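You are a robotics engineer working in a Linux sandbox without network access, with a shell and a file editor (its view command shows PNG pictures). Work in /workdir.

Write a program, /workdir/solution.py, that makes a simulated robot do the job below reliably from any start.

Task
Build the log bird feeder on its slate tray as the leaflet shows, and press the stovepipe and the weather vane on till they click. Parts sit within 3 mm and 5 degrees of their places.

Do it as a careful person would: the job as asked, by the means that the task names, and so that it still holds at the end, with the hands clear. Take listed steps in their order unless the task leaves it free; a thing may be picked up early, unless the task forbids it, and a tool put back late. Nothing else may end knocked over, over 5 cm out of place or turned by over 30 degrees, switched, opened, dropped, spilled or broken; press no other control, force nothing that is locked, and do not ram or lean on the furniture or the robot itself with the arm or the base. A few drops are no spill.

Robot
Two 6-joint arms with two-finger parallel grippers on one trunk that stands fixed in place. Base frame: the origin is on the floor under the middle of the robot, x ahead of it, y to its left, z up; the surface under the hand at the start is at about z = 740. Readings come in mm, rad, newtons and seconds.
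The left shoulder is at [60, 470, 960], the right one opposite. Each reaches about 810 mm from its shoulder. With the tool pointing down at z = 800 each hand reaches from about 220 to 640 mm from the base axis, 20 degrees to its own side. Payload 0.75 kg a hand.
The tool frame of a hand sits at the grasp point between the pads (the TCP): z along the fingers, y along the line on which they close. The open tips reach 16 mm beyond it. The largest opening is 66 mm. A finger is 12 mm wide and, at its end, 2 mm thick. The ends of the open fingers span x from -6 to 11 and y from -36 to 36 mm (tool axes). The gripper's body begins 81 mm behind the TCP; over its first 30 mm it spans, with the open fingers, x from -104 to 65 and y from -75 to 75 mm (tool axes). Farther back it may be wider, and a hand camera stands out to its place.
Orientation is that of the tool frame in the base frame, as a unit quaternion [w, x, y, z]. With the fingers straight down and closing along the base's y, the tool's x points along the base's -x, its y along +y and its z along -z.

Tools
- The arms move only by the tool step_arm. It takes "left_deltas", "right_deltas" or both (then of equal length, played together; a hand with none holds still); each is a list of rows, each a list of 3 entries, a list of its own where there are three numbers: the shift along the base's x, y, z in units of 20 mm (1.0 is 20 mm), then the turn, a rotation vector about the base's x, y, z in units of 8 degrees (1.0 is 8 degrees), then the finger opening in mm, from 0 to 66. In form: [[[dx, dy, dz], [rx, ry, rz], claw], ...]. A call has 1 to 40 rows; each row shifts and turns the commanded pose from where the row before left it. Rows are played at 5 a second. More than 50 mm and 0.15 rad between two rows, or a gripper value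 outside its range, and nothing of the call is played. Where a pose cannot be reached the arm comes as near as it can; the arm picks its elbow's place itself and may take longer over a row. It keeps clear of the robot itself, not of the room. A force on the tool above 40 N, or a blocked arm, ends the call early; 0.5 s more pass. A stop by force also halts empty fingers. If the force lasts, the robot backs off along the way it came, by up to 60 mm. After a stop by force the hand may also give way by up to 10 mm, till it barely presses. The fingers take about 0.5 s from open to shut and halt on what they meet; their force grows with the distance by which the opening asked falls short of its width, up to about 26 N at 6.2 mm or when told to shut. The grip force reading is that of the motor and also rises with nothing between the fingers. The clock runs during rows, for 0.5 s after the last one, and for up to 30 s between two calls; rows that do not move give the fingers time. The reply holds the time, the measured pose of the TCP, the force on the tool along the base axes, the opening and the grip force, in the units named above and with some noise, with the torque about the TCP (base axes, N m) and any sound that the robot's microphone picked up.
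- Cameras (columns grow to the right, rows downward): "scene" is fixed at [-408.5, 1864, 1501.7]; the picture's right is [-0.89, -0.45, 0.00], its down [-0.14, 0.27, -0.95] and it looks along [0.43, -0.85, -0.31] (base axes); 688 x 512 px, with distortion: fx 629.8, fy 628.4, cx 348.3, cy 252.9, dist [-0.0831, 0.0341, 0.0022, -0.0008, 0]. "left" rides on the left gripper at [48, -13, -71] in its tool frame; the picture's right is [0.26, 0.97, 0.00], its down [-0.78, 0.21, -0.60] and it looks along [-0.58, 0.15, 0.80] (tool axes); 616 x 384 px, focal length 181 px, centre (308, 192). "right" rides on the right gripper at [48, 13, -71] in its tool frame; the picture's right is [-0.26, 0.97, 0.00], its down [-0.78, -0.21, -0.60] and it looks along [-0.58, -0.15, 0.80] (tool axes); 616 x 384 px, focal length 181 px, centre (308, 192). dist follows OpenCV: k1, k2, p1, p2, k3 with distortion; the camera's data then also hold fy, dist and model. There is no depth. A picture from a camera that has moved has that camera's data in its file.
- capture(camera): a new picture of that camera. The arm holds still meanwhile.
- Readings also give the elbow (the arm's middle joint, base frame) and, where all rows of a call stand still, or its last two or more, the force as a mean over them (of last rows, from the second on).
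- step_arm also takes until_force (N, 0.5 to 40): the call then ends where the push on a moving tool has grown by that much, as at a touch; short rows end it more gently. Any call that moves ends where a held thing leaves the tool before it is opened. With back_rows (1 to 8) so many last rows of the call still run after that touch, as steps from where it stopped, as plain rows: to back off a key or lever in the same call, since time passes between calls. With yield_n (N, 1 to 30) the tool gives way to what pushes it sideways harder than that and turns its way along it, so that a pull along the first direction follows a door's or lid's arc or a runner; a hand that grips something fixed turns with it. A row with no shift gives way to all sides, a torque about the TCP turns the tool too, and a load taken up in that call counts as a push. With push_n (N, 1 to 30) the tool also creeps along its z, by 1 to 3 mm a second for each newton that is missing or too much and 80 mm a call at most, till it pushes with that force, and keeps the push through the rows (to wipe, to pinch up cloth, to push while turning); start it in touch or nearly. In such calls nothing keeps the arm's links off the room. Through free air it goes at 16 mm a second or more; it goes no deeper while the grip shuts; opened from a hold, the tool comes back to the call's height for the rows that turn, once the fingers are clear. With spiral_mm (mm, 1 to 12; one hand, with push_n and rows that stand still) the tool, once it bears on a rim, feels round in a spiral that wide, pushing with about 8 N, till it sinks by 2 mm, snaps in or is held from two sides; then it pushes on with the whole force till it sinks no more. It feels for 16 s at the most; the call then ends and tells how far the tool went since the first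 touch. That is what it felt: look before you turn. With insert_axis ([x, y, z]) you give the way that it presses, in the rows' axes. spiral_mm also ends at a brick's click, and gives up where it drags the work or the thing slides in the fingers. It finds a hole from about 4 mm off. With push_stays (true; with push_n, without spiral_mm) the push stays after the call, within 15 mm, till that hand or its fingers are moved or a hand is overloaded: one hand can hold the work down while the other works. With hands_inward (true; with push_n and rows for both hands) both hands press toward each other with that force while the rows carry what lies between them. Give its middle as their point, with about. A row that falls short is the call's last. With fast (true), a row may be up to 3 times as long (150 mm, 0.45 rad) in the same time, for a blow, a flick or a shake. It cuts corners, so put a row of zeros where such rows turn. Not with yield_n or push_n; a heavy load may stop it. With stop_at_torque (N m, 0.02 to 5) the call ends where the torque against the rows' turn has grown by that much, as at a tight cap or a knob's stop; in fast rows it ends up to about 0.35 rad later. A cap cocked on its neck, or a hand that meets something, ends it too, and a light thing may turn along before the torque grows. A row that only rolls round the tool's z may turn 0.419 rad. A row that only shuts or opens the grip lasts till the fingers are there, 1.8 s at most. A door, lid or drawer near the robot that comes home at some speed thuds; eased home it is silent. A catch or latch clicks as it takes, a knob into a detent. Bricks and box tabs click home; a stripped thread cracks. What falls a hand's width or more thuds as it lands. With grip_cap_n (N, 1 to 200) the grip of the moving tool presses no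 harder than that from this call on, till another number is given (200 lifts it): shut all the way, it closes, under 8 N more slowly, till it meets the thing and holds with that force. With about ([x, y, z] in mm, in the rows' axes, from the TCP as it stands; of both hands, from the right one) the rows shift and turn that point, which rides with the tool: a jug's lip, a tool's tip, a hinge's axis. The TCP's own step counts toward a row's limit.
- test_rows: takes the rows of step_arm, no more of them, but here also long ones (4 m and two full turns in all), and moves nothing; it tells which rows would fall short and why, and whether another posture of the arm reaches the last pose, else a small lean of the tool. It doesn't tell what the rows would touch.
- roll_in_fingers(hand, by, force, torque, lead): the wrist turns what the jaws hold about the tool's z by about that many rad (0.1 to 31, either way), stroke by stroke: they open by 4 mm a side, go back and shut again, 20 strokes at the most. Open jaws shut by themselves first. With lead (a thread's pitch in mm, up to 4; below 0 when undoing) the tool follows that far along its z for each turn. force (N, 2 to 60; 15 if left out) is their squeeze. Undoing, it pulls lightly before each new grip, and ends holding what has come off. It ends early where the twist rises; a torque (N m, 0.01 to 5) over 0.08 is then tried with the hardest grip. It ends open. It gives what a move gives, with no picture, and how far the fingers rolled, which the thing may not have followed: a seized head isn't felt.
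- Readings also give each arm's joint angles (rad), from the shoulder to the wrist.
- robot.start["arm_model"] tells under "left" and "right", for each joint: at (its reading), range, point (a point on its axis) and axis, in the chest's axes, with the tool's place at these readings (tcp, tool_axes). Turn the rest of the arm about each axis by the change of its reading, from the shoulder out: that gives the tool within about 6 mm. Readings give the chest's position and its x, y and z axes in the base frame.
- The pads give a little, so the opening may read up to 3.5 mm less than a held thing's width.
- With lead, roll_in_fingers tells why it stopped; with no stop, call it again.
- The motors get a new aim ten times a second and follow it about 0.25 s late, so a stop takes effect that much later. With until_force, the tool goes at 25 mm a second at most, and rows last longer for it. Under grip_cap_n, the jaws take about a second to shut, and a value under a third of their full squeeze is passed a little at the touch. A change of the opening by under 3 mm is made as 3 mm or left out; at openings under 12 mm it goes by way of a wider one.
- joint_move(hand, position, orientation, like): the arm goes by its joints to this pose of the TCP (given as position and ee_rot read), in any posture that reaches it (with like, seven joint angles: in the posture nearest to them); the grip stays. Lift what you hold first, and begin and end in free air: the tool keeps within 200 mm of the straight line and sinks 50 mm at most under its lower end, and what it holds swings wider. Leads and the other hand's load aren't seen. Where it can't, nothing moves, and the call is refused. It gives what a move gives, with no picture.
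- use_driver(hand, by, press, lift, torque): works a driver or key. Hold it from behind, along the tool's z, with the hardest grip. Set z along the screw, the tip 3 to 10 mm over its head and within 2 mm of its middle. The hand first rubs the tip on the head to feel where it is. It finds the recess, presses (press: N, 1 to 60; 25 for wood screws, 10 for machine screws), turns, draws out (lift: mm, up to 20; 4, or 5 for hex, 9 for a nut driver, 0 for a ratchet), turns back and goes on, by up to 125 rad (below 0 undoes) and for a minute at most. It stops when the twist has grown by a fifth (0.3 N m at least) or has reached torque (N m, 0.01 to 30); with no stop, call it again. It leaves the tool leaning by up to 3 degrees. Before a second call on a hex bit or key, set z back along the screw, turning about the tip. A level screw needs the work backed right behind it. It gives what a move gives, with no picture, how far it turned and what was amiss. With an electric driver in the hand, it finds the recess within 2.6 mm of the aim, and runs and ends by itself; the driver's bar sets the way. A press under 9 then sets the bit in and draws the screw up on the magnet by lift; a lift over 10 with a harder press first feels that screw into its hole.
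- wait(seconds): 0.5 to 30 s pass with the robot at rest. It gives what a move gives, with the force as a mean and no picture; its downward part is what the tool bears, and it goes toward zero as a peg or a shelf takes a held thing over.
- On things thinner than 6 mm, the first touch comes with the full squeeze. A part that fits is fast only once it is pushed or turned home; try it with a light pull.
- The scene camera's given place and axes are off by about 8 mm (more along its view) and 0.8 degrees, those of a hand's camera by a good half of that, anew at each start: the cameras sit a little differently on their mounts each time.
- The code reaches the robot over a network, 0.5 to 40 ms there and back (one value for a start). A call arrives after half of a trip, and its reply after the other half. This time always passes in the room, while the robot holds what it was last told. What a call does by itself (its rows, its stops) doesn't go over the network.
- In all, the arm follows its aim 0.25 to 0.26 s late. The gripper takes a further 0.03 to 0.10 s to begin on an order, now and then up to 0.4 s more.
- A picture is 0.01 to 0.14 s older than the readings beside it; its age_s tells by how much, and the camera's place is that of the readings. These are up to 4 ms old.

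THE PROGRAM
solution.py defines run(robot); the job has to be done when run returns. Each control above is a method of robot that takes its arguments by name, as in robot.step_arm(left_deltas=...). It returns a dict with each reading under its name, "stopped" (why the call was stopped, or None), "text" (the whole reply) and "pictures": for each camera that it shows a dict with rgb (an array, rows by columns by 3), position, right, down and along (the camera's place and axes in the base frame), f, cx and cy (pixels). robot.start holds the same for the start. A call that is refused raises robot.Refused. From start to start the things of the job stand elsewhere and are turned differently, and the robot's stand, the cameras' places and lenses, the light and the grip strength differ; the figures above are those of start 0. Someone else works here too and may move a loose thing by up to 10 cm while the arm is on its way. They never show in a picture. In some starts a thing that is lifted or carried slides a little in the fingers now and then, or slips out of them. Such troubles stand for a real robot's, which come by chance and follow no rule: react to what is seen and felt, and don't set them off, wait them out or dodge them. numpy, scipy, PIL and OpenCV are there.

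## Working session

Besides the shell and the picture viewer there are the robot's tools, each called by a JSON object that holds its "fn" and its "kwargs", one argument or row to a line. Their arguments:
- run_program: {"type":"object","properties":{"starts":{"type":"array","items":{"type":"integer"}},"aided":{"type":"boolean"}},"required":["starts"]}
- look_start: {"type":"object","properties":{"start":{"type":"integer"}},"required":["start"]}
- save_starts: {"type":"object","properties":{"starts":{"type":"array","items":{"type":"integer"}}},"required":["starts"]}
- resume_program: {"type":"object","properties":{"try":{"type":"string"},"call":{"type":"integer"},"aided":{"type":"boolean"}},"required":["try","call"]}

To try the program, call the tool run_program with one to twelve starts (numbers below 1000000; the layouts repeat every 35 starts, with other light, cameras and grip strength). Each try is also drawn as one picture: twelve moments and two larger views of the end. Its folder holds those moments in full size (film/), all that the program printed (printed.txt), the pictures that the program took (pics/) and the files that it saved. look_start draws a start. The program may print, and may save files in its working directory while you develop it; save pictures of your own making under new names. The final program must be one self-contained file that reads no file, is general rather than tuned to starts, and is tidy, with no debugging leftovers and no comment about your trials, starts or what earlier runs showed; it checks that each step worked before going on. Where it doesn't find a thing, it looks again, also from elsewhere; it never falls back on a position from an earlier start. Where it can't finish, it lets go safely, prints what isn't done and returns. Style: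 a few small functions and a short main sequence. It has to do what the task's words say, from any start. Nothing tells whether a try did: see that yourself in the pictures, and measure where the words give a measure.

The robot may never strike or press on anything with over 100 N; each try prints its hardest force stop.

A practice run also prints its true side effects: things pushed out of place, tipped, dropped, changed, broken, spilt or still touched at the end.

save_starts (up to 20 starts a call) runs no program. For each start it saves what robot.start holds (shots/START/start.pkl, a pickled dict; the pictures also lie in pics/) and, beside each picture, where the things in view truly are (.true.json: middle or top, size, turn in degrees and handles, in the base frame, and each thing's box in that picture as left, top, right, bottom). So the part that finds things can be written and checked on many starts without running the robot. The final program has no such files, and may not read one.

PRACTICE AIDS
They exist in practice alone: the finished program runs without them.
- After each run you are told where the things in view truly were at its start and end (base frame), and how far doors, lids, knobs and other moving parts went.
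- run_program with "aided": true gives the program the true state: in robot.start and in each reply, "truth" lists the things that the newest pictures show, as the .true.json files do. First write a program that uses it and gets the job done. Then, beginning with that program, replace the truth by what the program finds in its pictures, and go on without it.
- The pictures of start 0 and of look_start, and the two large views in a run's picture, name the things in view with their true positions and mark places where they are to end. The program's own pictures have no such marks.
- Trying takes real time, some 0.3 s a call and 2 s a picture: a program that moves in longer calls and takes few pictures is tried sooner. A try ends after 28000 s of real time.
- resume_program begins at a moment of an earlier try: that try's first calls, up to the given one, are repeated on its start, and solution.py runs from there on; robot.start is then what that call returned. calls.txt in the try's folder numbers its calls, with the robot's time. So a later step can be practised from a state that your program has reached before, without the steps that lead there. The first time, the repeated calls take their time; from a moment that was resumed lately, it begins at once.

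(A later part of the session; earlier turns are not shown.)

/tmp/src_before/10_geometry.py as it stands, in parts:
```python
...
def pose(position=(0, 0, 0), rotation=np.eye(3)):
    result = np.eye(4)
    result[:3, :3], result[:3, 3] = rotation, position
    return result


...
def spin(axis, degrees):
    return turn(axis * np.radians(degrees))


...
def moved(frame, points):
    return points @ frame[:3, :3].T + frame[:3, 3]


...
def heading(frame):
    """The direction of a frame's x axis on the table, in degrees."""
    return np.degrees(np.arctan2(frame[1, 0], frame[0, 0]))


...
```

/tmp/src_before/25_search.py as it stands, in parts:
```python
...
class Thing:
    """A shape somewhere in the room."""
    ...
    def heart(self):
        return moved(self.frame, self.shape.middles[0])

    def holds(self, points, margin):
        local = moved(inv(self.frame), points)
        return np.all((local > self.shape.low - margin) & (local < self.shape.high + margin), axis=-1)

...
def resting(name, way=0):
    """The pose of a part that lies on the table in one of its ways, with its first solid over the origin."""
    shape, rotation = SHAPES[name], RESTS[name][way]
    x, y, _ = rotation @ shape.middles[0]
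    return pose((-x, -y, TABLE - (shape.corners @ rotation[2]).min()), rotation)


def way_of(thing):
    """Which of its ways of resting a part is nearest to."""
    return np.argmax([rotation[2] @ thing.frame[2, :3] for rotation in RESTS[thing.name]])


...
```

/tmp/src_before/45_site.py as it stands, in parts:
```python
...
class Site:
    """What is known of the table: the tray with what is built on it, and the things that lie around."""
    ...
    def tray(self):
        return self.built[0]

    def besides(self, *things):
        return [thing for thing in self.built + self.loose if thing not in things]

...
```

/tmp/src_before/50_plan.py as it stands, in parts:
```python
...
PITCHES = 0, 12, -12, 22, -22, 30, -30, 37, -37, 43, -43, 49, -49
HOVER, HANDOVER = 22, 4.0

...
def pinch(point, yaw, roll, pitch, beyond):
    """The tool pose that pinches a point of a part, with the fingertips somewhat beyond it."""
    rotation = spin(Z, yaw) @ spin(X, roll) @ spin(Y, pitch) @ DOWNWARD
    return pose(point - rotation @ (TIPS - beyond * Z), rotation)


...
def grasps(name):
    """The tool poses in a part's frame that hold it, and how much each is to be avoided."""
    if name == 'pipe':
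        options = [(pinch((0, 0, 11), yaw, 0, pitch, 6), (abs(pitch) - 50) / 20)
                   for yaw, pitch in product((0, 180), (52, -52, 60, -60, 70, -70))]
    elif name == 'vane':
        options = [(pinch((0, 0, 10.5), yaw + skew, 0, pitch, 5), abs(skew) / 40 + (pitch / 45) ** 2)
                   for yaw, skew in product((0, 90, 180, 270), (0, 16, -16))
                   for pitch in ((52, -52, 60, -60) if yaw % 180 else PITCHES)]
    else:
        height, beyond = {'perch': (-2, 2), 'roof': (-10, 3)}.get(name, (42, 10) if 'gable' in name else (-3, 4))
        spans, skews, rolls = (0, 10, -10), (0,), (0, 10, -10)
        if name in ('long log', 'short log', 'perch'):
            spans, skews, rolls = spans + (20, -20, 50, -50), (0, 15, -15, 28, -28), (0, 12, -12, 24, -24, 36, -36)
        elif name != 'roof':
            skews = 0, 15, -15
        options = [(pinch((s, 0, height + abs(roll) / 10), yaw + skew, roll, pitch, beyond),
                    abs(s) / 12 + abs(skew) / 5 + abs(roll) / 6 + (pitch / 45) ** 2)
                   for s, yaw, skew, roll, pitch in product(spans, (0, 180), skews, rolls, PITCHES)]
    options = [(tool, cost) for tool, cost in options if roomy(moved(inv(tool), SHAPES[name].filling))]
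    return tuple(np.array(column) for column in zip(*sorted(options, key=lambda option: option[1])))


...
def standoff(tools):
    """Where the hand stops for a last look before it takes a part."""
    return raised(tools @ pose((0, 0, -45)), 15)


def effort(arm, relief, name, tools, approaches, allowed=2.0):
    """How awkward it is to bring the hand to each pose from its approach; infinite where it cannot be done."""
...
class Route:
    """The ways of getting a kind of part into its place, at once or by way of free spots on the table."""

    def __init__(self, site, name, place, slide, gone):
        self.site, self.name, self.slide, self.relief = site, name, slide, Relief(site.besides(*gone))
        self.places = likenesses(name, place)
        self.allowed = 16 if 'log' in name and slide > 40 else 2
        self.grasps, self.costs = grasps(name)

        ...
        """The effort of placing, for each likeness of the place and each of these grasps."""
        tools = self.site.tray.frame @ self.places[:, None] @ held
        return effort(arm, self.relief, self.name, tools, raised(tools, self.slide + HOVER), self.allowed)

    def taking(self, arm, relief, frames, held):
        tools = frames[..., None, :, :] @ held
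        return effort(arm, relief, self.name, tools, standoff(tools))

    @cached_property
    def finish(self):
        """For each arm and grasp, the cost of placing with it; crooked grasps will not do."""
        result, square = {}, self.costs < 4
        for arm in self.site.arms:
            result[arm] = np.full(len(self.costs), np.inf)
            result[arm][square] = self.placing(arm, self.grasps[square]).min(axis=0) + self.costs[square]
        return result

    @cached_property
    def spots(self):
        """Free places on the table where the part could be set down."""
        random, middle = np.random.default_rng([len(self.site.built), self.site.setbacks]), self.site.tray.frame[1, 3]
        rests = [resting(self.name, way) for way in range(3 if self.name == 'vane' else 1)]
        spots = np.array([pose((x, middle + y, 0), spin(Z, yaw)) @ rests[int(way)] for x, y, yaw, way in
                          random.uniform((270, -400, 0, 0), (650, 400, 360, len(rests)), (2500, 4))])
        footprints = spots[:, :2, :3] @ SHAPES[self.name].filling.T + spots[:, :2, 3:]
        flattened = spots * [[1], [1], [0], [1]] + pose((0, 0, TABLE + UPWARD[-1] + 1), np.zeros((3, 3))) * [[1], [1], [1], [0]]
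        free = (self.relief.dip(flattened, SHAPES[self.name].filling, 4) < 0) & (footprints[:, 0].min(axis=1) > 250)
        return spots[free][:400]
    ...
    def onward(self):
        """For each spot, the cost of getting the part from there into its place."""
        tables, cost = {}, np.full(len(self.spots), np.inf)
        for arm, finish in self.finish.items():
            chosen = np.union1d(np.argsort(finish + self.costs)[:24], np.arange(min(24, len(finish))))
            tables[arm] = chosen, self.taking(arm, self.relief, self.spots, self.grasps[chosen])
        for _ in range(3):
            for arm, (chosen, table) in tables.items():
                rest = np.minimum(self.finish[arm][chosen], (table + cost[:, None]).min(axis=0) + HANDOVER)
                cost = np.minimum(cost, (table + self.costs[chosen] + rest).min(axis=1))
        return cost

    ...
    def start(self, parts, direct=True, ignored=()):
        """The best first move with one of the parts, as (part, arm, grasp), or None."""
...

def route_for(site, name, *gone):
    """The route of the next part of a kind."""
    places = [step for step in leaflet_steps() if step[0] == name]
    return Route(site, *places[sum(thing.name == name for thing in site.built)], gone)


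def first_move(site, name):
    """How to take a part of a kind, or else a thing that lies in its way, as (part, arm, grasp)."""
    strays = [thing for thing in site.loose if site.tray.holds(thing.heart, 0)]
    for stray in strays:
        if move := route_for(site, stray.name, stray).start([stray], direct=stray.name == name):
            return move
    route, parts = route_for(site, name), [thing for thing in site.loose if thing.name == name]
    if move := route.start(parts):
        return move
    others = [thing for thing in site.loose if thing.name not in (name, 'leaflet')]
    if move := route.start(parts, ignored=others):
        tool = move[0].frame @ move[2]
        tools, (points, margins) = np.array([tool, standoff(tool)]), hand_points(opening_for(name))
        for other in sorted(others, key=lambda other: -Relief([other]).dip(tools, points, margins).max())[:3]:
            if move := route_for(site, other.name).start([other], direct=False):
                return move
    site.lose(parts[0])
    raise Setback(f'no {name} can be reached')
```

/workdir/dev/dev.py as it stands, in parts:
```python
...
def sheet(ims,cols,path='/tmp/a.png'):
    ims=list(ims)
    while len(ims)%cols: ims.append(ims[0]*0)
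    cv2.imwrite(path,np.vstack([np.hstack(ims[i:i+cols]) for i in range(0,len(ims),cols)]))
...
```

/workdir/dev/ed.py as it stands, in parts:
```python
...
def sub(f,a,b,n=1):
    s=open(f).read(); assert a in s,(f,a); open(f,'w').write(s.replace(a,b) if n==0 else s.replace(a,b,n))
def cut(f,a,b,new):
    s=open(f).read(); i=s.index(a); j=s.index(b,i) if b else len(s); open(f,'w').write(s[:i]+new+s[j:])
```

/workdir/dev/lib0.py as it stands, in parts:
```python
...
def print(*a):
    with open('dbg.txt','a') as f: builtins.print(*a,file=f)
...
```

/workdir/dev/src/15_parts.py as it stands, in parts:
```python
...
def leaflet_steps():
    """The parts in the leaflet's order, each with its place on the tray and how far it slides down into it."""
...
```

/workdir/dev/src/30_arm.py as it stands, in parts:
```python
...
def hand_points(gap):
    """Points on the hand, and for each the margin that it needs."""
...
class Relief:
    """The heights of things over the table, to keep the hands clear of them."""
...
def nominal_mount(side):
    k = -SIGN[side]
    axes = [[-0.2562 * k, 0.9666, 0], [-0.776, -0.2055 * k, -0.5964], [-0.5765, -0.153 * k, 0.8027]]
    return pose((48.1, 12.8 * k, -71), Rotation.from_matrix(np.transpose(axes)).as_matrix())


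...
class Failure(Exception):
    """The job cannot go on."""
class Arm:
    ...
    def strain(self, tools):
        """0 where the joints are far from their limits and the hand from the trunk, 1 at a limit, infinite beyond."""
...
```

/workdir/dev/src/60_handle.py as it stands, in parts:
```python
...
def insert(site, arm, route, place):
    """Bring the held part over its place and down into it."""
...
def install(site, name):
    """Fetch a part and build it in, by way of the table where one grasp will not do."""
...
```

```bash
cd /workdir; cat dev/src/60_handle.py
```

```text
# ---------------------------------------------------------------- taking and setting down

def squarings(held):
    """The poses in the hand that the flat pads can turn a part to."""
    for normal in np.vstack([held[:3, 1:3].T, -held[:3, 1:3].T]):
        if normal[1] > 0.6:
            squared = pose(rotation=turn(unit(np.cross(normal, Y)) * np.arccos(min(normal[1], 1)))) @ held
            yield shifted(squared, -Y * squared[1, 3])


def locate_load(site, arm, view, guesses=()):
    """Measure how the part sits in the fingers; tells whether it was seen there."""
    loads = [arm.load.at(arm.tool @ frame) for frame in [*guesses, arm.load.frame]]
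    if arm.load.name == 'perch':
        found, seen = snap(view, doubles(loads[0]), site.besides(), (3, 1, 1, 0.1, 1.5, 1), (8, 4, 2, 2), loads[0].frame)
    else:
        found, seen = snap(view, loads, site.besides(), (3, 2, 3, 4, 6, 4), (12, 8, 4, 2, 2), arm.tool)
    dbg('    load', found, misfit(inv(arm.tool) @ seen.frame @ inv(arm.load.frame), np.eye(4)))
    show('load %.2f' % found, view, [seen], site.besides())
    if arm.gap < WIDTH[seen.name] - 5:
        raise Setback(f'the {seen.name} has slipped out')
    arm.load = seen.at(inv(arm.tool) @ (seen if found > 0.4 else loads[0]).frame)
    return found > 0.4


def take(site, part, arm, grasp):
    """Have a close look at a part, pinch it and lift it."""
    site.go(arm, standoff(part.frame @ grasp), opening=opening_for(part.name))
    view = arm.look()
    site.refresh(view, part)
    quality, seen = fit(view, doubles(part), site.besides(part))
    dbg('    look %.2f' % quality, misfit(seen.frame, part.frame))
    show('pick %.2f' % quality, view, [seen], site.besides(part))
    if quality < 0.45:
        site.refind(view, part)
        raise Setback(f'the {part.name} is not where it was')
    known = site.loose[site.loose.index(part)] = seen.at(raised(seen.frame, (part.heart - seen.heart)[2]))
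    tool = seen.frame @ grasp
    if abs(misfit(seen.frame, part.frame)).max() > 12 or np.isinf(arm.strain(tool)):
        raise Setback(f'the {part.name} has moved')
    arm.glide(tool @ pose((0, 0, -25)), tool, step=8, rests=2)
    arm.settle(tool, (1.5, 1.5, 1.5))
    arm.grip(0, grip_cap_n=200)
    dbg('    gap', arm.gap, misfit(arm.tool, tool))
    if not -4 < arm.gap - WIDTH[part.name] < 8:
        raise Setback(f'the fingers missed the {part.name}')
    site.loose.remove(known)
    arm.load = seen.at(inv(arm.tool) @ seen.frame)
    arm.glide(raised(arm.tool, 40), step=10, rests=2)
    if not locate_load(site, arm, arm.look(), squarings(arm.load.frame)) and part.name != 'perch':
        arm.glide(tool, step=6, rests=2)
        site.lost.append(let_go(arm))
        raise Setback(f'the {part.name} was taken badly')


def let_go(arm):
    """Open the fingers and draw the hand up; gives the part as it was left."""
    part, arm.load = arm.held, None
    arm.grip(opening_for(part.name))
    arm.glide(raised(arm.tool, 20), raised(arm.tool @ pose((0, 0, -20)), 35), step=8, rests=2)
    return part


def set_down(site, arm, spot):
    """Put the held part on a free spot of the table."""
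    site.go(arm, arm.bringing(raised(spot, 40)))
    locate_load(site, arm, arm.look())
    tool = arm.bringing(spot)
    arm.glide(raised(tool, 15), raised(tool, -1), step=5, rests=2)
    arm.settle(raised(tool, -1), (9, 9, 2))
    part = let_go(arm)
    site.loose.append(part.at(shifted(spot, (part.frame - spot)[:3, 3] * (1, 1, 0))))


# ---------------------------------------------------------------- building

def survey(site, arm, tray, place):
    """Measure the load and the tray in one picture; gives the tray's frame."""
    view = arm.look()
    if not locate_load(site, arm, view):
        raise Setback(f'the {arm.load.name} is not seen in the hand')
    return site.sight(view, tray, place[:3, 3], [arm.held], tray)


def thread(site, arm, tray, rim):
    """Circle with the held part on the pins' tips, wider and wider, till it sinks onto them; gives the tray's frame."""
    centre = np.array([0, 0, -8.0])
    arm.glide(arm.bringing(tray @ raised(rim, -7)), step=3)
    for count in range(24):
        if count % 6 == 0:
            tray = survey(site, arm, tray, rim)
        error = (arm.held.frame - tray @ rim)[:3, 3]
        dbg('      thread', count, centre, error)
        if error[2] < -4.5:
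            return survey(site, arm, tray, rim) if count % 6 else tray
        centre[:2] = (centre - (0.3 if count % 6 else 0.7) * error)[:2].clip(-6, 6)
        leads = [centre + (2 + count / 5) * spin(Z, 130 * count + angle) @ X for angle in (0, 45, 90)]
        arm.follow([arm.joints(arm.bringing(shifted(tray @ rim, lead))) for lead in leads])
    raise Setback(f'the {arm.load.name} did not go on')


def lower(arm, seat):
    """Take the held part down its pins."""
    while (height := arm.held.frame[2, 3] - seat[2, 3]) > 2.5:
        arm.glide(arm.bringing(raised(seat, max(height - 25, -3))), step=5)
        dbg('      lower', diff(arm.held.frame, seat))
        if arm.held.frame[2, 3] - seat[2, 3] > height - 1:
            break


def insert(site, arm, route, place):
    """Bring the held part over its place and down into it."""
    aside = 120 * SIGN[arm.side] * (route.name == 'roof')
    site.go(arm, arm.bringing(site.tray.frame @ shifted(place, (0, aside, route.slide + HOVER))))
    tray = survey(site, arm, site.tray.frame, place)
    if route.name == 'perch':
        tool = arm.bringing(tray @ shifted(place, (-3.5, 0, 8)))
        arm.glide(raised(tool, 8), tool, step=4, rests=2)
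        return arm.settle(tool, (1.2, 1.2, 3))
    rim = raised(place, route.slide)
    if aside:
        site.go(arm, arm.bringing(tray @ raised(rim, HOVER)))
    arm.glide(arm.bringing(tray @ raised(rim, 7)), step=5, rests=2)
    tray = survey(site, arm, tray, place)
    tray = thread(site, arm, tray, rim)
    dbg('    threaded', misfit(arm.held.frame, tray @ rim))
    ends = np.array([(-35, 0, 0), (35, 0, 0)]) * (route.name in PINNED)
    error = moved(arm.held.frame, ends) - moved(tray @ rim, ends)
    if norm(error[:, :2], axis=1).max() > 5 or error[:, 2].max() > -1:
        raise Setback(f'the {route.name} is not on its pins')
    points, margins = hand_points(opening_for(route.name))
    drop = np.clip(route.relief.dip(arm.bringing(site.tray.frame @ place), points, margins), 0, route.allowed)
    lower(arm, tray @ raised(place, drop))


def view_aslant(site, arm, part, place, swerve):
    """A slanting picture of a part that should be in its place and the tray's frame in it, or None for both."""
    site.loose.append(part)
    stances = product((200, 240, 300), (0,), (35, 20), np.multiply((1, 0.5), swerve * SIGN[arm.side]))
    view = site.look_at(arm, moved(site.tray.frame, place[:3, 3]), stances)
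    site.loose.remove(part)
    return view, view and site.sight(view, site.tray.frame, place[:3, 3], [part])


def measure(view, part, seat, others):
    """A part as a picture shows it at or near its seat, as (quality, thing)."""
    return fit(view, [part.at(seat), part], others, (1.5, 1.5, 3, 2, 3, 3), (12, 8, 4, 2, 2), seat)


def inspect(site, arm, part, place):
    """Check, if need be from two sides, that a part sits in its place, and count it as built."""
    best = 0.0, part
    for swerve in (0, 35):
        view, tray = view_aslant(site, arm, part, place, swerve)
        if tray is None:
            continue
        quality, seen = measure(view, part, tray @ place, site.feeder(tray) + site.loose)
        dbg('    inspect', quality, misfit(seen.frame, tray @ place))
        show('inspect %.2f' % quality, view, [seen], site.feeder(tray) + site.loose)
        if quality > 0.25 and np.all(abs(misfit(seen.frame, tray @ place)) < (4, 4, 4.5, 5, 4, 5)):
            return site.built.append(part.at(site.tray.frame @ place))
        best = max(best, (quality, seen), key=merit)
    (site.loose if best[0] > 0.25 else site.lost).append(best[1])
    raise Setback(f'the {part.name} does not sit in its place')


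def stance_costs(site, part, tools):
    """For each arm, the effort of bringing its fingertips down to each of these poses at a part."""
    relief = Relief(site.besides(part))
    return np.array([effort(arm, relief, part.name, tools, raised(tools, 35)) + tools[:, 2, 2] for arm in site.arms])


def perch_heights(view, seat):
    """How far above its seat the bright top of the perch is seen against the slate, towards either end."""
    heights, skyward = np.arange(-6, 16, 0.25), unit(np.cross(X, moved(inv(seat), view.camera[:3, 3])))
    result = []
    for end in (-1, 1):
        points = np.arange(22, 43, 2)[:, None, None] * end * X + heights[:, None] * Z + 6 * np.sign(skyward[2]) * skyward
        profile = np.median(view.colours(view.pixels(moved(seat, points)))[..., 0], axis=0)
        edge = 6 + np.argmax(profile[:-12] - profile[12:])
        result.append(heights[edge] if profile[edge - 6] > 1.35 * profile[edge + 6] else np.nan)
    return np.array(result)


def nudge(site, part, place, end):
    """Push an end of the perch off the cradle's wall with the shut fingertips, so that it drops in."""
    stances = np.array([pinch((82 * end, place[1, 3], 30.5), yaw, roll, pitch, 0)
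                        for yaw, roll, pitch in product((0, 180), (0, 15, -15, 30, -30), PITCHES[:9])])
    costs = stance_costs(site, part, site.tray.frame @ stances) + [[0.3 * arm.parked] for arm in site.arms]
    if np.isfinite(costs.min()):
        side, index = np.unravel_index(costs.argmin(), costs.shape)
        arm, stance = site.arms[side], stances[index]
        site.go(arm, site.tray.frame @ raised(stance, 30), opening=24)
        tray = site.sight(arm.look(), site.tray.frame, stance[:3, 3], [part], site.tray.frame)
        arm.glide(tray @ stance, step=6, rests=2, opening=0)
        arm.settle(tray @ stance, (4, 2, 1.5))
        arm.glide(tray @ shifted(stance, -22 * end * X), step=3, rests=2)
        dbg('    nudged', end, arm.side, diff(arm.tool, tray @ shifted(stance, -22 * end * X)))
        arm.glide(tray @ shifted(stance, (-16 * end, 0, 12)), tray @ shifted(stance, (-16 * end, 0, 45)), step=8)


def seat_perch(site, part, place):
    """Work the perch, dropped with its near end on the wall, into both cradles, and count it as built."""
    place, end = pose(place[:3, 3]), -1
    for swerve in (-35, -50, -35, -20):
        with suppress(Setback):
            nudge(site, part, place, end)
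        part = part.at(site.tray.frame @ place)
        view, tray = view_aslant(site, site.arms[int(place[1, 3] < 0)], part, place, swerve)
        heights = np.full(2, np.nan) if tray is None else perch_heights(view, tray @ place)
        dbg('    perch', heights)
        show('perch', view, [part.at(site.tray.frame @ place if tray is None else tray @ place)], site.besides())
        if heights.max() < 4 and np.ptp(heights) < 2.5:
            return site.built.append(part.at(site.tray.frame @ place))
        end = np.sign(heights[1] - heights[0]) if np.ptp(heights) > 1.5 else -end
    site.loose.append(part)
    raise Setback('the perch does not lie in its cradles')


def straighten(arm, tool):
    """Turn the vane on its pin by pinching the fish between the flat pads."""
    arm.glide(raised(tool, 15), step=5, rests=2)
    arm.settle(raised(tool, 15), (0.8, 0.8, 3))
    arm.grip(0, grip_cap_n=200)
    arm.grip(20)


def press(site, arm, part, stance):
    """Press the pipe or the vane straight down with the fingertips, harder and harder, till it clicks."""
    place, tray = inv(site.tray.frame) @ part.frame, site.tray.frame
    site.go(arm, raised(part.frame @ stance, 35), opening=20)
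    for height in (16, 6):
        view = arm.look()
        tray = site.sight(view, tray, place[:3, 3], [], tray)
        if part.name == 'vane':
            quality, seen = measure(view, part.at(tray @ place), tray @ place, site.feeder(tray)[:-1])
            dbg('    vane', quality, misfit(seen.frame, tray @ place))
            show('vane %.2f' % quality, view, [seen], site.feeder(tray)[:-1])
            if quality < 0.4 or abs(misfit(seen.frame, tray @ place)[5]) > 2:
                straighten(arm, tray @ place @ stance)
        arm.glide(raised(tray @ place @ stance, height), step=5, rests=2)
    tool, lead = tray @ place @ stance, np.zeros(2)
    arm.grip(9)
    arm.settle(raised(tool, 4), (1, 1, 4))
    for force in (1.5, 3, *range(5, 30, 3)):
        error = (tool - arm.tool)[:3, 3]
        lead += 0.5 * (error[:2] - error[:2].clip(-0.8, 0.8))
        arm.push(shifted(tool, (*lead, -error[2])), force)
        dbg('    push', force, diff(arm.tool, tool), np.array(arm.reply[arm.side + '_mean force']), arm.gap)
        if arm.clicked:
            break


def press_home(site, place):
    """Press the part that was built in last till it clicks, from another side each time."""
    tried = np.zeros((len(site.arms), len(stances := pressings(site.built[-1].name))))
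    for _ in range(5):
        if any(arm.clicked for arm in site.arms):
            return
        part = site.built[-1]
        costs = stance_costs(site, part, part.frame @ stances)
        if np.isinf(costs.min()):
            break
        side, stance = np.unravel_index((costs + tried).argmin(), costs.shape)
        arm, tried[side] = site.arms[side], tried[side] + 0.5 * (stances[:, :3, 2] @ stances[stance, :3, 2] > 0.95)
        dbg('  press', arm.side, costs[side, stance], stances[stance, :3, 2])
        with suppress(Setback):
            press(site, arm, part, stances[stance])
        with suppress(Setback):
            arm.glide(raised(arm.tool, 3), rests=2)
            arm.glide(raised(arm.tool, 40), step=6, opening=16)
        if not arm.clicked:
            inspect(site, arm, site.built.pop(), place)
    if not any(arm.clicked for arm in site.arms):
        raise Failure(f'the {site.built[-1].name} did not click')


def build_in(site, arm, route, place):
    """Put the held part in its place, let go of it and make sure that it sits there."""
    for hand in site.arms:
        hand.clicked = False
    insert(site, arm, route, place)
    part = let_go(arm)
    if part.name in ('pipe', 'vane'):
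        site.built.append(part.at(site.tray.frame @ place))
        press_home(site, place)
    elif part.name == 'perch':
        seat_perch(site, part, place)
    else:
        inspect(site, arm, part, place)


def recover(site):
    """After a setback, get the hands free and empty."""
    for arm in (arm for arm in site.arms if not arm.parked):
        if arm.load and arm.gap < WIDTH[arm.load.name] - 5:
            site.lost.append(arm.held)
            arm.load = None
        if not arm.load:
            arm.grip(max(arm.opening, min(arm.gap + 12, 66), 30))
        arm.glide(raised(arm.tool @ pose((0, 0, -10 * (not arm.load))), 25), step=8)


def install(site, name):
    """Fetch a part and build it in, by way of the table where one grasp will not do."""
    insertions = site.setbacks = 0
    for _ in range(20):
        try:
            arm = next((arm for arm in site.arms if arm.load), None)
            if arm is None:
                site.search({thing.name for thing in site.lost} | ({name} - {thing.name for thing in site.loose}))
                if not any(thing.name == name for thing in site.loose):
                    raise Failure(f'no {name} was found')
                part, arm, grasp = first_move(site, name)
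                insertions = 0
                take(site, part, arm, grasp)
            route = route_for(site, arm.load.name)
            if route.name == name and insertions < 2 and (place := route.place(arm)) is not None:
                insertions += 1
                return build_in(site, arm, route, place)
            if (spot := route.spot(arm, apart=route.name != name)) is None:
                raise Failure(f'there is nowhere to put the {route.name}')
            dbg('  stage', spot[:3, 3], heading(spot))
            set_down(site, arm, spot)
        except Setback as setback:
            dbg('  SETBACK', setback)
            site.setbacks += 1
            recover(site)
    raise Failure(f'the {name} would not go into its place')
```

```bash
cd /workdir; ls dev; ls runs | tr '\n' ' '; df -h . | tail -1; cat dev/t_find.py; cat dev/ed.py
```

```text
__pycache__
body.py
build.py
cal2.py
cal3.py
cal_parts.py
cal_tray.py
calib.py
col.py
crop.py
dev.py
e_.py
ed.py
err1.pkl
err1.py
err2.py
fin1.py
fin2.py
fin3.py
fin_med.pkl
fing.py
fric.py
grid.py
layout0.pkl
layout10.pkl
layout13.pkl
layout15.pkl
layout16.pkl
layout2.pkl
layout21.pkl
layout3.pkl
layout30.pkl
layout7.pkl
lg.sh
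lib0.py
maps.py
sh.py
show.py
snap
src
t_bloom.py
t_find.py
t_fp.py
t_insp.py
t_perch.py
t_pipe.py
t_prof.py
t_stiff.py
tvr.py
z.py
002_start1 004_start0 005_start0 006_start15 008_start190 009_start190 010_start0 010_start37 010_start52 011_start0 011_start37 011_start52 012_start0 013_start0 014_start0 015_start0 016_start0 016_start15 017_start10 017_start13 017_start16 017_start2 017_start21 017_start3 017_start30 017_start7 018_start0 019_start0 020_start0 020_start10 020_start15 020_start3 021_start1 022_start0 022_start15 023_start0 023_start15 024_start0 025_start0 026_start0 027_start0 028_start0 029_start1 029_start10 029_start20 029_start26 030_start20 031_start20 032_start26 /dev/vda        252G  4.7G   77G   6% /
import sys; sys.path.insert(0,'/workdir/dev')
from dev import *
from multiprocessing import Pool
def one(run):
    V,tray=survey_views(run);known=[Thing('tray',tray)];s=int(run.split('start')[1]);T=all_truth(s);t0=time.time();out=[]
    for name,n in KIT.items():
        R=find(V,name,known,n+1);known+=[t for q,t in R[:n]]
        for k,(q,t) in enumerate(R):
            d=min([norm(G[:2,3]-t.frame[:2,3]) for nn,G in T if nn==name]+[99])
            if 'log' in name and k<4: continue
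            out.append((name[:4]+':' if k==(4 if 'log' in name else 0) else '|' if k==n else '')+f"{q*100:.0f}"+('' if d<12 else f"<{d:.0f}>" if d<25 else f"@{t.heart[0]:.0f},{t.heart[1]:.0f}" if name in('perch','pipe') else '?' if name in ('long log','short log') else ''))
    pickle.dump([(t.name,t.frame) for t in known],open(f'/workdir/dev/layout{s%35}.pkl','wb'))
    return f"{run[4:]} {round(time.time()-t0)}s "+' '.join(out)
if __name__=='__main__':
    with Pool(2) as p: print('\n'.join(p.map(one,sys.argv[1:])))
import os
os.chdir('/workdir/dev/src')
def sub(f,a,b,n=1):
    s=open(f).read(); assert a in s,(f,a); open(f,'w').write(s.replace(a,b) if n==0 else s.replace(a,b,n))
def cut(f,a,b,new):
    s=open(f).read(); i=s.index(a); j=s.index(b,i) if b else len(s); open(f,'w').write(s[:i]+new+s[j:])
```

```bash
cd /workdir; sed -i "s/if name in('perch','pipe') else/if name in('perch','pipe','vane') else/" dev/t_find.py; time python dev/t_find.py 029_start1 029_start10 029_start20 029_start26
```

```text
start1 28s leaf:67 |36 roof:76 red :70 gree:74 long:91 80 |37? shor:96 91 |43? perc:73 65 |32@524,215 pipe:96@368,-85 vane:76@641,-121 |25@241,-603
start10 26s leaf:54 roof:83 red :68 |33 gree:76 |36 long:83 55 |41? shor:97 87 |33? perc:77 74 |31@486,114 pipe:80@395,-392 vane:84@527,-381 |35@490,675
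start20 42s leaf:60 roof:87 red :61 |32 gree:71 |32 long:88 85 |36? shor:97 96 |37? perc:74 73 pipe:91@667,-89 |22@245,155 vane:79@598,-365
start26 43s leaf:56 roof:83 red :83 gree:82 |28 long:82 80 |40? shor:95 94 |27? perc:81 80 |39@365,160 pipe:81@681,-393 vane:88@431,-496
real	1m11.599s
user	2m17.786s
sys	0m1.073s
```

```bash
cd /workdir/dev; cat > e_.py <<'EOF'
from ed import *
sub('60_handle.py',"if heights.max() < 4 and np.ptp(heights) < 2.5:","if -1.5 < heights.min() and heights.max() < 4 and np.ptp(heights) < 2.5:")
sub('50_plan.py',"""        options = [(pinch((0, 0, 11), yaw, 0, pitch, 6), (abs(pitch) - 50) / 20)
                   for yaw, pitch in product((0, 180), (52, -52, 60, -60, 70, -70))]
    elif name == 'vane':
        options = [(pinch((0, 0, 10.5), yaw + skew, 0, pitch, 5), abs(skew) / 40 + (pitch / 45) ** 2)
                   for yaw, skew in product((0, 90, 180, 270), (0, 16, -16))
                   for pitch in ((52, -52, 60, -60) if yaw % 180 else PITCHES)]
""","""        options = [(pinch((0, 0, 11), yaw + skew, 0, pitch, 6 - abs(skew) / 8), abs(skew) / 10 + (abs(pitch) - 50) / 15)
                   for yaw, skew, pitch in product((0, 180), (0, 15, -15, 28, -28), SLANTS)]
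    elif name == 'vane':
        options = [(pinch((0, 0, 10.5), yaw + skew, 0, pitch, 5), abs(skew) / 40 + (pitch / 45) ** 2)
                   for yaw, skew in product((0, 90, 180, 270), (0, 16, -16)) for pitch in (SLANTS if yaw % 180 else PITCHES)]
""")
sub('50_plan.py',"HOVER, HANDOVER =","SLANTS = [side * pitch for pitch in (52, 60, 70, 85, 100, 115, 130) for side in (1, -1)]\nHOVER, HANDOVER =")
EOF
python e_.py
cat > sim.py <<'EOF'
import sys; sys.path.insert(0,'/workdir/dev')
import dev
from dev import *
from multiprocessing import Pool
G=vars(dev)
def fake_arm(side,rng):
    A=Arm.__new__(Arm);A.side=side;A.offsets=np.radians(rng.normal(0,1.0,6));A.mount=nominal_mount(side);A.load=None;A.parked=True;A.gap=66;return A
def one(arg):
    n,seed=arg
    rng=np.random.default_rng([n,seed]);L=[Thing(*t) for t in pickle.load(open(f'/workdir/dev/layout{n}.pkl','rb'))]
    site=Site([fake_arm(s,rng) for s in SIGN],L[0].frame);site.loose=L[1:];out=[];t0=time.time();last=['']
    def dbg(*a):
        if a[0]=='  start': last[0]=a[4][5:]+'/'+a[5][6:]
    G['dbg']=dbg
    def take(site,part,arm,grasp):
        site.loose.remove(part);arm.load=part.at(inv(grasp));out.append((part.name[0] if part.name!='pipe' else 'I') if part.name!='roof' else 'R')
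        if float(last[0].split('/')[0])>8: out.append('['+last[0]+']')
        if seed and float(last[0].split('/')[1])<0: pass
    def set_down(site,arm,spot):
        site.loose.append(arm.load.at(spot));arm.load=None;out.append('>')
    def build_in(site,arm,route,place):
        site.built.append(arm.load.at(site.tray.frame@place));arm.load=None;out.append(' ')
    def lose(thing): raise Failure('unreachable %s %s'%(thing.name,thing.heart.round()))
    G.update(take=take,set_down=set_down,build_in=build_in);site.search=lambda names:None;site.lose=lose
    try:
        for name,*_ in leaflet_steps(): install(site,name)
    except Failure as e: out.append('FAIL '+str(e))
    return f'{n:2d} {time.time()-t0:3.0f}s '+''.join(out)
if __name__=='__main__':
    ns=[int(a) for a in sys.argv[2:]] or sorted(int(f[19:-4]) for f in glob.glob('/workdir/dev/layout*.pkl'))
    with Pool(2) as p:
        for r in p.imap(one,[(n,int(sys.argv[1])) for n in ns]): print(r,flush=True)
EOF
cd ..; OMP_NUM_THREADS=1 python dev/sim.py 0
python - <<'EOF'
import pickle,glob,numpy as np
for f in sorted(glob.glob('/workdir/dev/layout*.pkl')):
    L=pickle.load(open(f,'rb'));print(f[19:-4],len(L),' '.join(f"{n[:4]}({F[0,3]:.0f},{F[1,3]:.0f},{F[2,2]:.1f})" for n,F in L if n in('tray','pipe','vane','leaflet')))
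EOF
```

```text
 0   6s p g>p[10.3/2.7]>p l l s s l l s s l l s s g r R I v>v 
 1   6s p p l l s s l l s s l l[10.5/4.1] s s[17.1/10.2]>s g r R I FAIL unreachable vane [ 641. -121.  748.]
 2   3s p p l l s s l l s s l l s s g r R I FAIL unreachable vane [ 597. -194.  749.]
 3   6s p p>p l>l l s s l l s s l l s[12.3/5.3]>s s[16.5/8.6]>s g r R I v>v 
 7   6s p p>p l l s s l l s s l l s>s s[9.6/4.1]>s g r R I v[9.3/1.7]>v 
10   4s p p[8.9/2.1]>p l l s s l l s s l l[18.8/11.1]>l s s g r R I v>v 
13   4s p p l l s s l l s s l l s s g[9.2/3.2]>g r R I v>v 
15   1s p p FAIL unreachable long log [518. 195. 750.]
16   5s p p[9.4/4.1]>p l l s s l l s>s s l l s>s s g r R I FAIL unreachable vane [ 631. -274.  748.]
20   4s p p l l s s l l s s l l s[9.4/2.2]>s FAIL unreachable short log [650.  39. 752.]
21   5s p p>p l l s s l l s s l l s s g>g r R>R I FAIL unreachable vane [ 688. -161.  748.]
26   7s p p[9.9/4.4]>p l>l l s s l l s>s s l l s[8.2/2.4]>s s[20.2/11.8]>s g r R I[8.1/3.3]>I v>v 
30   3s p p l l s s l l s s l l s s g r R I v[8.4/1.7]>v 
0 21 tray(503,-1,1.0) leaf(688,-136,1.0) pipe(556,-381,0.1) vane(547,-477,-0.0)
1 21 tray(501,3,1.0) leaf(696,-176,1.0) pipe(383,-82,0.1) vane(640,-130,-0.0)
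10 21 tray(456,-3,1.0) leaf(680,-135,1.0) pipe(400,-378,0.1) vane(525,-389,0.0)
13 21 tray(453,149,1.0) leaf(691,30,1.0) pipe(468,-343,0.1) vane(483,-229,0.0)
15 21 tray(460,-146,1.0) leaf(698,-204,1.0) pipe(587,-564,0.1) vane(524,-545,0.0)
16 21 tray(457,-46,1.0) leaf(671,-125,1.0) pipe(275,-78,0.1) vane(623,-276,-0.0)
2 21 tray(452,54,1.0) leaf(662,-58,1.0) pipe(513,-301,0.1) vane(601,-202,-0.0)
20 21 tray(505,51,1.0) leaf(723,-76,1.0) pipe(681,-81,0.1) vane(606,-370,0.0)
21 21 tray(505,51,1.0) leaf(741,-72,1.0) pipe(447,-312,0.1) vane(697,-161,0.0)
26 21 tray(458,-53,1.0) leaf(664,-148,1.0) pipe(668,-401,0.1) vane(422,-497,-0.0)
3 21 tray(453,-55,1.0) leaf(675,-187,1.0) pipe(551,-384,0.1) vane(460,-496,-0.0)
30 21 tray(450,-4,1.0) leaf(662,-182,1.0) pipe(627,-341,0.1) vane(597,-132,0.0)
7 21 tray(500,-4,1.0) leaf(679,-138,1.0) pipe(641,-301,0.1) vane(613,-382,0.0)
```

```bash
cd /workdir; cat > dev/plot.py <<'EOF'
import sys; sys.path.insert(0,'/workdir/dev')
from dev import *
ims=[]
for n in sys.argv[1:]:
    L=[Thing(*t) for t in pickle.load(open(f'/workdir/dev/layout{n}.pkl','rb'))]
    im=np.full((330,650,3),255,np.uint8)
    P=lambda p:np.column_stack([(650-p[:,1])/2,(860-p[:,0])/2]).astype(np.int32)
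    for t in L:
        c={'vane':(0,100,255),'pipe':(0,0,0),'leaflet':(200,200,200),'long log':(0,200,220),'short log':(0,60,120),'perch':(255,0,255),'tray':(200,100,0)}.get(t.name,(0,160,0))
        cv2.polylines(im,[cv2.convexHull(P(moved(t.frame,t.shape.corners)))],True,c,1 if t.name not in('vane','pipe') else 2)
    for s in (1,-1): cv2.circle(im,tuple(P(np.array([[60,470*s]]))[0]),298,(180,180,180),1)
    cv2.putText(im,n+' %.0f'%heading(L[1].frame),(5,15),0,.5,(0,0,0));ims.append(im)
sheet(ims,2)
EOF
python dev/plot.py 1 2 15 16 20 21
```

```text
(no output)
```

View /tmp/a.png

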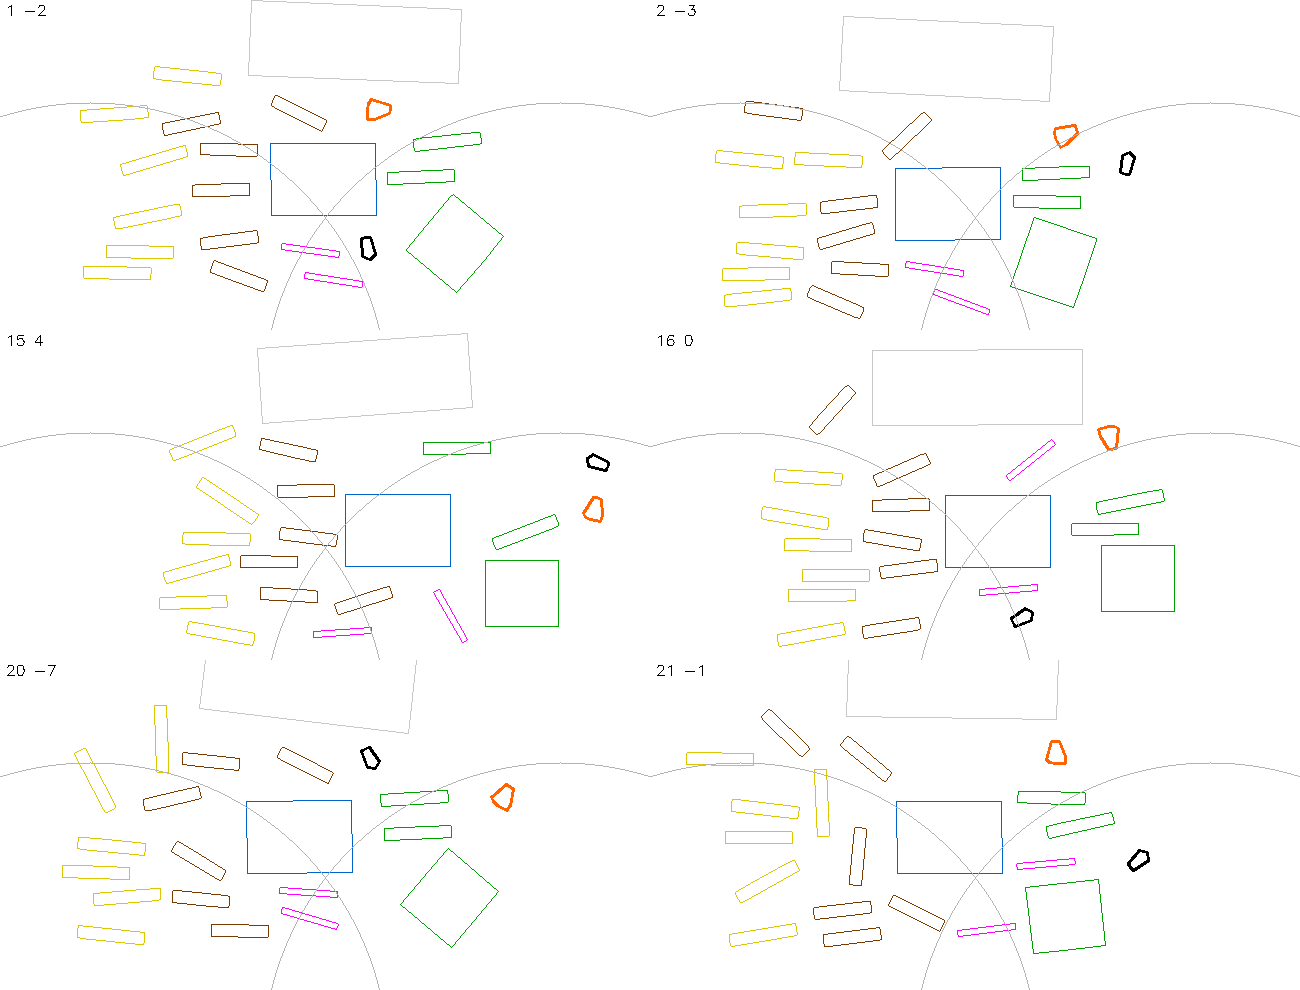

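```bash
cd /workdir; cat > dev/t_plan.py <<'EOF'
import sys; sys.path.insert(0,'/workdir/dev')
from sim import *
for n in (1,2,16,21):
    rng=np.random.default_rng([n,0]);L=[Thing(*t) for t in pickle.load(open(f'/workdir/dev/layout{n}.pkl','rb'))]
    site=Site([fake_arm(s,rng) for s in SIGN],L[0].frame);v=L[-1];site.loose=[L[1],v]
    site.built+=[Thing(a,site.tray.frame@p) for a,p,_ in list(leaflet_steps())[:18]]
    R=route_for(site,'vane');arm=site.arms[1];tools=v.frame@R.grasps
    print(n,way_of(v),v.frame[:3,2],len(tools),'finish',[np.sort(f)[:2] for f in R.finish.values()],'onward',np.sort(R.onward)[:3])
    st=np.maximum(arm.strain(tools),arm.strain(standoff(tools)));ok=np.isfinite(st)&(tools[:,2,2]<-.5)
    P,M=hand_points(28);rel=Relief(site.besides(v))
    for i in np.flatnonzero(ok)[:8]: print('   ',tools[i,:3,2],'%.1f'%R.costs[i],'strain %.2f'%st[i],'dip %.1f %.1f'%(rel.dip(tools[i],P,M),rel.dip(standoff(tools[i]),P,M)))
EOF
python dev/t_plan.py
```

```text
1 5 [ 0.04  1.   -0.  ] 162 finish [array([0.44, 0.46]), array([0.45, 0.61])] onward [0.89 0.89 0.89]
    [ 0.53  0.15 -0.84] 5.3 strain 0.38 dip 76.7 18.8
    [ 0.53  0.15 -0.84] 5.3 strain 0.32 dip 58.6 3.4
    [ 0.27  0.41 -0.87] 6.5 strain 0.85 dip 13.0 -54.1
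    [ 0.27  0.41 -0.87] 6.5 strain 0.78 dip -0.1 -54.3
    [ 0.5   0.4  -0.77] 6.9 strain 0.67 dip 38.4 -23.2
    [ 0.5   0.4  -0.77] 6.9 strain 0.72 dip 2.8 -46.8
    [ 0.24  0.63 -0.74] 8.3 strain 0.70 dip 0.5 -47.6
    [ 0.24  0.63 -0.74] 8.3 strain 0.73 dip 8.9 -39.3
2 2 [-0.4   0.92 -0.  ] 162 finish [array([0.07, 0.07]), array([0.47, 0.68])] onward [0.14 0.14 0.14]
    [ 0.44 -0.48 -0.76] 1.7 strain 0.83 dip 0.2 -48.9
    [ 0.42 -0.36 -0.83] 2.2 strain 0.47 dip -0.2 -1.5
    [ 0.42 -0.36 -0.83] 2.2 strain 0.37 dip 0.0 -52.4
    [ 0.37 -0.21 -0.9 ] 2.8 strain 0.16 dip -0.6 -56.2
    [ 0.37 -0.21 -0.9 ] 2.8 strain 0.12 dip -0.4 -56.1
    [ 0.29  0.03 -0.96] 4.0 strain 0.02 dip -1.5 -59.5
    [ 0.29  0.03 -0.96] 4.0 strain 0.02 dip -1.4 -59.5
    [ 0.18  0.27 -0.95] 5.3 strain 0.01 dip -1.1 -58.6
16 5 [ 0.98  0.19 -0.  ] 162 finish [array([0.45, 0.65]), array([0.07, 0.07])] onward [0.14 0.14 0.14]
    [ 0.22 -0.23 -0.95] 4.9 strain 0.63 dip -0.3 -57.9
    [ 0.22 -0.23 -0.95] 4.9 strain 0.43 dip -0.4 -58.0
    [ 0.17  0.03 -0.98] 5.3 strain 0.29 dip -4.0 -63.3
    [ 0.46 -0.16 -0.87] 6.5 strain 0.02 dip 0.5 -53.7
    [ 0.46 -0.16 -0.87] 6.5 strain 0.01 dip 0.4 -53.8
    [ 0.41  0.08 -0.91] 6.9 strain 0.01 dip -3.1 -58.9
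    [ 0.51 -0.39 -0.77] 6.9 strain 0.21 dip 3.4 -46.2
    [ 0.41  0.08 -0.91] 6.9 strain 0.84 dip -3.2 -59.0
21 5 [-1.    0.02  0.  ] 162 finish [array([0.24, 0.24]), array([0.92, 1.06])] onward [0.48 0.48 0.48]
    [ 0.62  0.21 -0.76] 1.3 strain 0.64 dip 4.5 -44.6
    [ 0.62  0.21 -0.76] 1.3 strain 0.58 dip 1.0 -48.1
    [ 0.5   0.23 -0.83] 1.8 strain 0.83 dip 0.6 -51.9
    [ 0.5   0.23 -0.83] 1.8 strain 1.00 dip 0.8 -51.7
    [ 0.51  0.45 -0.74] 2.2 strain 0.63 dip 3.6 -44.5
```

```bash
cd /workdir; cat > dev/t_plan.py <<'EOF'
import sys; sys.path.insert(0,'/workdir/dev')
from sim import *
G['dbg']=print
for n in (1,2,16,21):
    rng=np.random.default_rng([n,0]);L=[Thing(*t) for t in pickle.load(open(f'/workdir/dev/layout{n}.pkl','rb'))]
    site=Site([fake_arm(s,rng) for s in SIGN],L[0].frame);v=L[-1];site.loose=[L[1],v]
    site.built+=[Thing(a,site.tray.frame@p) for a,p,_ in list(leaflet_steps())[:18]]
    R=route_for(site,'vane');arm=site.arms[1];tools=v.frame@R.grasps
    R.start([v]); rel=Relief(site.besides(v));print(np.sort(R.taking(arm,rel,v.frame,R.grasps))[:5], np.sort(R.taking(arm,R.relief,v.frame,R.grasps))[:5],len(R.spots))
EOF
python dev/t_plan.py
```

```text
  start vane [ 640.62 -121.17  748.24] right cost 113.0 grasp 6.5 staged
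[2.3  2.44  inf  inf  inf] [2.44 2.93  inf  inf  inf] 400
  start vane [ 597.33 -194.15  748.56] right cost 107.4 grasp 2.8 staged
[0.08 0.09 0.1  0.1  0.35] [0.08 0.1  0.35 0.42 0.44] 400
  start vane [ 631.36 -273.94  747.8 ] right cost 110.3 grasp 5.3 staged
[0.04 0.2  0.26 0.88 1.36] [0.04 0.2  0.26 0.88 1.36] 400
  start vane [ 688.47 -161.28  747.73] right cost 107.4 grasp 1.3 staged
[2.04 2.72 3.25  inf  inf] [2.63 3.32 3.84  inf  inf] 400
```

```bash
cd /workdir/dev; cat > e_.py <<'EOF'
from ed import *
sub('50_plan.py',"chosen = np.union1d(np.argsort(finish + self.costs)[:24], np.arange(min(24, len(finish))))","chosen = np.union1d(np.argsort(finish + self.costs)[:24], np.arange(len(finish))[:80])")
EOF
python e_.py; cd ..; cat > dev/t_plan.py <<'EOF'
import sys; sys.path.insert(0,'/workdir/dev')
from sim import *
G['dbg']=print
for n,seed in ((15,0),(15,1),(15,2)):
    rng=np.random.default_rng([n,seed]);L=[Thing(*t) for t in pickle.load(open(f'/workdir/dev/layout{n}.pkl','rb'))]
    site=Site([fake_arm(s,rng) for s in SIGN],L[0].frame);site.loose=[t for t in L[1:] if t.name!='perch']
    site.built+=[Thing(a,site.tray.frame@p) for a,p,_ in list(leaflet_steps())[:2]]
    R=route_for(site,'long log');t0=time.time()
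    print('finish',[np.sort(f)[:2] for f in R.finish.values()],'onward',np.sort(R.onward)[[0,10,50,100,200]],len(R.spots),time.time()-t0)
    R.start([t for t in site.loose if t.name=='long log'])
    ims=[]
    print(np.array([[*s[:2,3],heading(s),o] for s,o in zip(R.spots,R.onward) if s[1,3]>-60])[:12].round().tolist())
EOF
python dev/t_plan.py
```

```text
Traceback (most recent call last):
  File "/workdir/dev/t_plan.py", line 9, in <module>
    print('finish',[np.sort(f)[:2] for f in R.finish.values()],'onward',np.sort(R.onward)[[0,10,50,100,200]],len(R.spots),time.time()-t0)
                                                                        ~~~~~~~~~~~~~~~~~^^^^^^^^^^^^^^^^^^^
IndexError: index 100 is out of bounds for axis 0 with size 81
```

```bash
cd /workdir/dev; cat > e_.py <<'EOF'
from ed import *
cut('50_plan.py',"    @cached_property\n    def spots","    @cached_property\n    def onward",'''    @cached_property
    def spots(self):
        """Free places on the table where the part could be set down."""
        random, middle = np.random.default_rng([len(self.site.built), self.site.setbacks]), self.site.tray.frame[1, 3]
        rests = [resting(self.name, way) for way in range(3 if self.name == 'vane' else 1)]
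        spots = np.array([pose((x, middle + y, 0), spin(Z, yaw)) @ rests[int(way)] for x, y, yaw, way in
                          random.uniform((270, -400, 0, 0), (650, 400, 360, len(rests)), (8000, 4))])
        shadows = spots.copy()
        shadows[:, 2] = 0, 0, 0, TABLE + UPWARD[3] + 1
        return spots[self.relief.dip(shadows, SHAPES[self.name].filling, 3) < 0][:500]

''')
cut('50_plan.py',"def route_for","    route, parts = route_for",'''def route_for(site, name, *gone):
    """The route of a part: to the next place if its kind is due, else to the last place of its kind."""
    steps = list(leaflet_steps())[len(site.built) - 1:]
    index = 0 if steps[0][0] == name else max(index for index, step in enumerate(steps) if step[0] == name)
    coming = [Thing(kind, site.tray.frame @ place) for kind, place, _ in steps[:index]]
    return Route(site, *steps[index], Relief(site.besides(*gone) + coming))


def astray(site, part):
    """Whether a loose part lies on the tray, or where the growing feeder will make it hard to take."""
    if part.name == 'leaflet' or norm((part.heart - site.tray.heart)[:2]) > 260:
        return False
    steps = list(leaflet_steps())
    last = max(index for index, step in enumerate(steps) if step[0] == part.name)
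    feeder = [Thing(kind, site.tray.frame @ place) for kind, place, _ in steps[:last]]
    fixed, (held, costs) = [thing for thing in site.besides() if thing.name in ('tray', 'leaflet')], grasps(part.name)
    tools = part.frame @ held
    now, later = (min((effort(arm, relief, part.name, tools, standoff(tools)) + costs).min() for arm in site.arms)
                  for relief in (Relief(fixed + site.built), Relief(fixed + feeder)))
    dbg('   astray', part.name, part.heart, now, later)
    return site.tray.holds(part.heart, 0) or later > max(now + 3, 9)


def first_move(site, name):
    """How to take a part of a kind, or else a thing that lies in its way, as (part, arm, grasp)."""
    for stray in (thing for thing in site.loose if astray(site, thing)):
        if move := route_for(site, stray.name, stray).start([stray], direct=stray.name == name):
            return move
''')
sub('50_plan.py',"""    def __init__(self, site, name, place, slide, gone):
        self.site, self.name, self.slide, self.relief = site, name, slide, Relief(site.besides(*gone))""","""    def __init__(self, site, name, place, slide, relief):
        self.site, self.name, self.slide, self.relief = site, name, slide, relief""")
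sub('/workdir/dev/sim.py',"""        if a[0]=='  start':""","""        if a[0]=='   astray' and len(site.built)==1 and a[4]>a[3]+1 and not out: notes.append(f'{a[1]} {a[3]:.1f}->{a[4]:.1f}')
        if a[0]=='  start':""")
sub('/workdir/dev/sim.py',"last=['']","last=[''];notes=[]")
sub('/workdir/dev/sim.py',"+''.join(out)","+''.join(out)+' | '+', '.join(notes)")
EOF
python e_.py; cd ..;  OMP_NUM_THREADS=1 python dev/sim.py 0
```

```text
 0  19s p g>p[10.1/4.1]>p l l s s l l s s l l s s g r R I v>v  | 
 1  19s p p l l s s l l s s l l[10.5/4.1] s s[17.1/10.2]>s g r R I v[19.4/6.5]>v>v  | 
 2  11s p p l l s s l l s s l l s s g r R I v[13.8/2.8]>v>v  | short log 0.7->2.6
 3  17s s[8.8/1.3]>p p>p l>l l s s l l s s l l s s[12.7/5.3]>s g r R I v>v  | short log 4.4->10.9
 7  18s p p>p l l s s l l s s l l s>s s[9.6/4.1]>s g r R I v[9.3/1.7]>v  | 
10  17s p p[8.9/2.1]>p l l s s l l s s l l[18.8/11.1]>l s s g r R I v>v  | 
13  13s p p l l s s l l s s l l s s g[8.2/1.2]>g r R I v>v  | 
15  31s p p l>l l>l s s l>l l>l s s l>l l>l s>s s[12.1/4.9]>s g r R I v[13.2/3.6]>v>v  | 
16  20s p p[9.4/4.1]>p l l s s l l s>s s l l s>s s g r R I v[16.0/5.3]>v>v  | pipe 0.1->2.3
20  14s p p l l s s l l s s l l s[9.4/2.2]>s FAIL unreachable short log [650.  39. 752.] | 
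21  18s p p>p l l s s l l s s l l s s g>g r R>R I v[13.9/1.3]>v>v  | 
26  25s p p[9.7/4.4]>p l>l l s s l l s>s s l l s[8.1/2.2]>s s[19.8/11.8]>s g r R I[8.1/3.3]>I v>v  | 
30  12s p p l l s s l l s s l l s s g r R I v[8.4/1.7]>v  | short log 0.0->2.9
```

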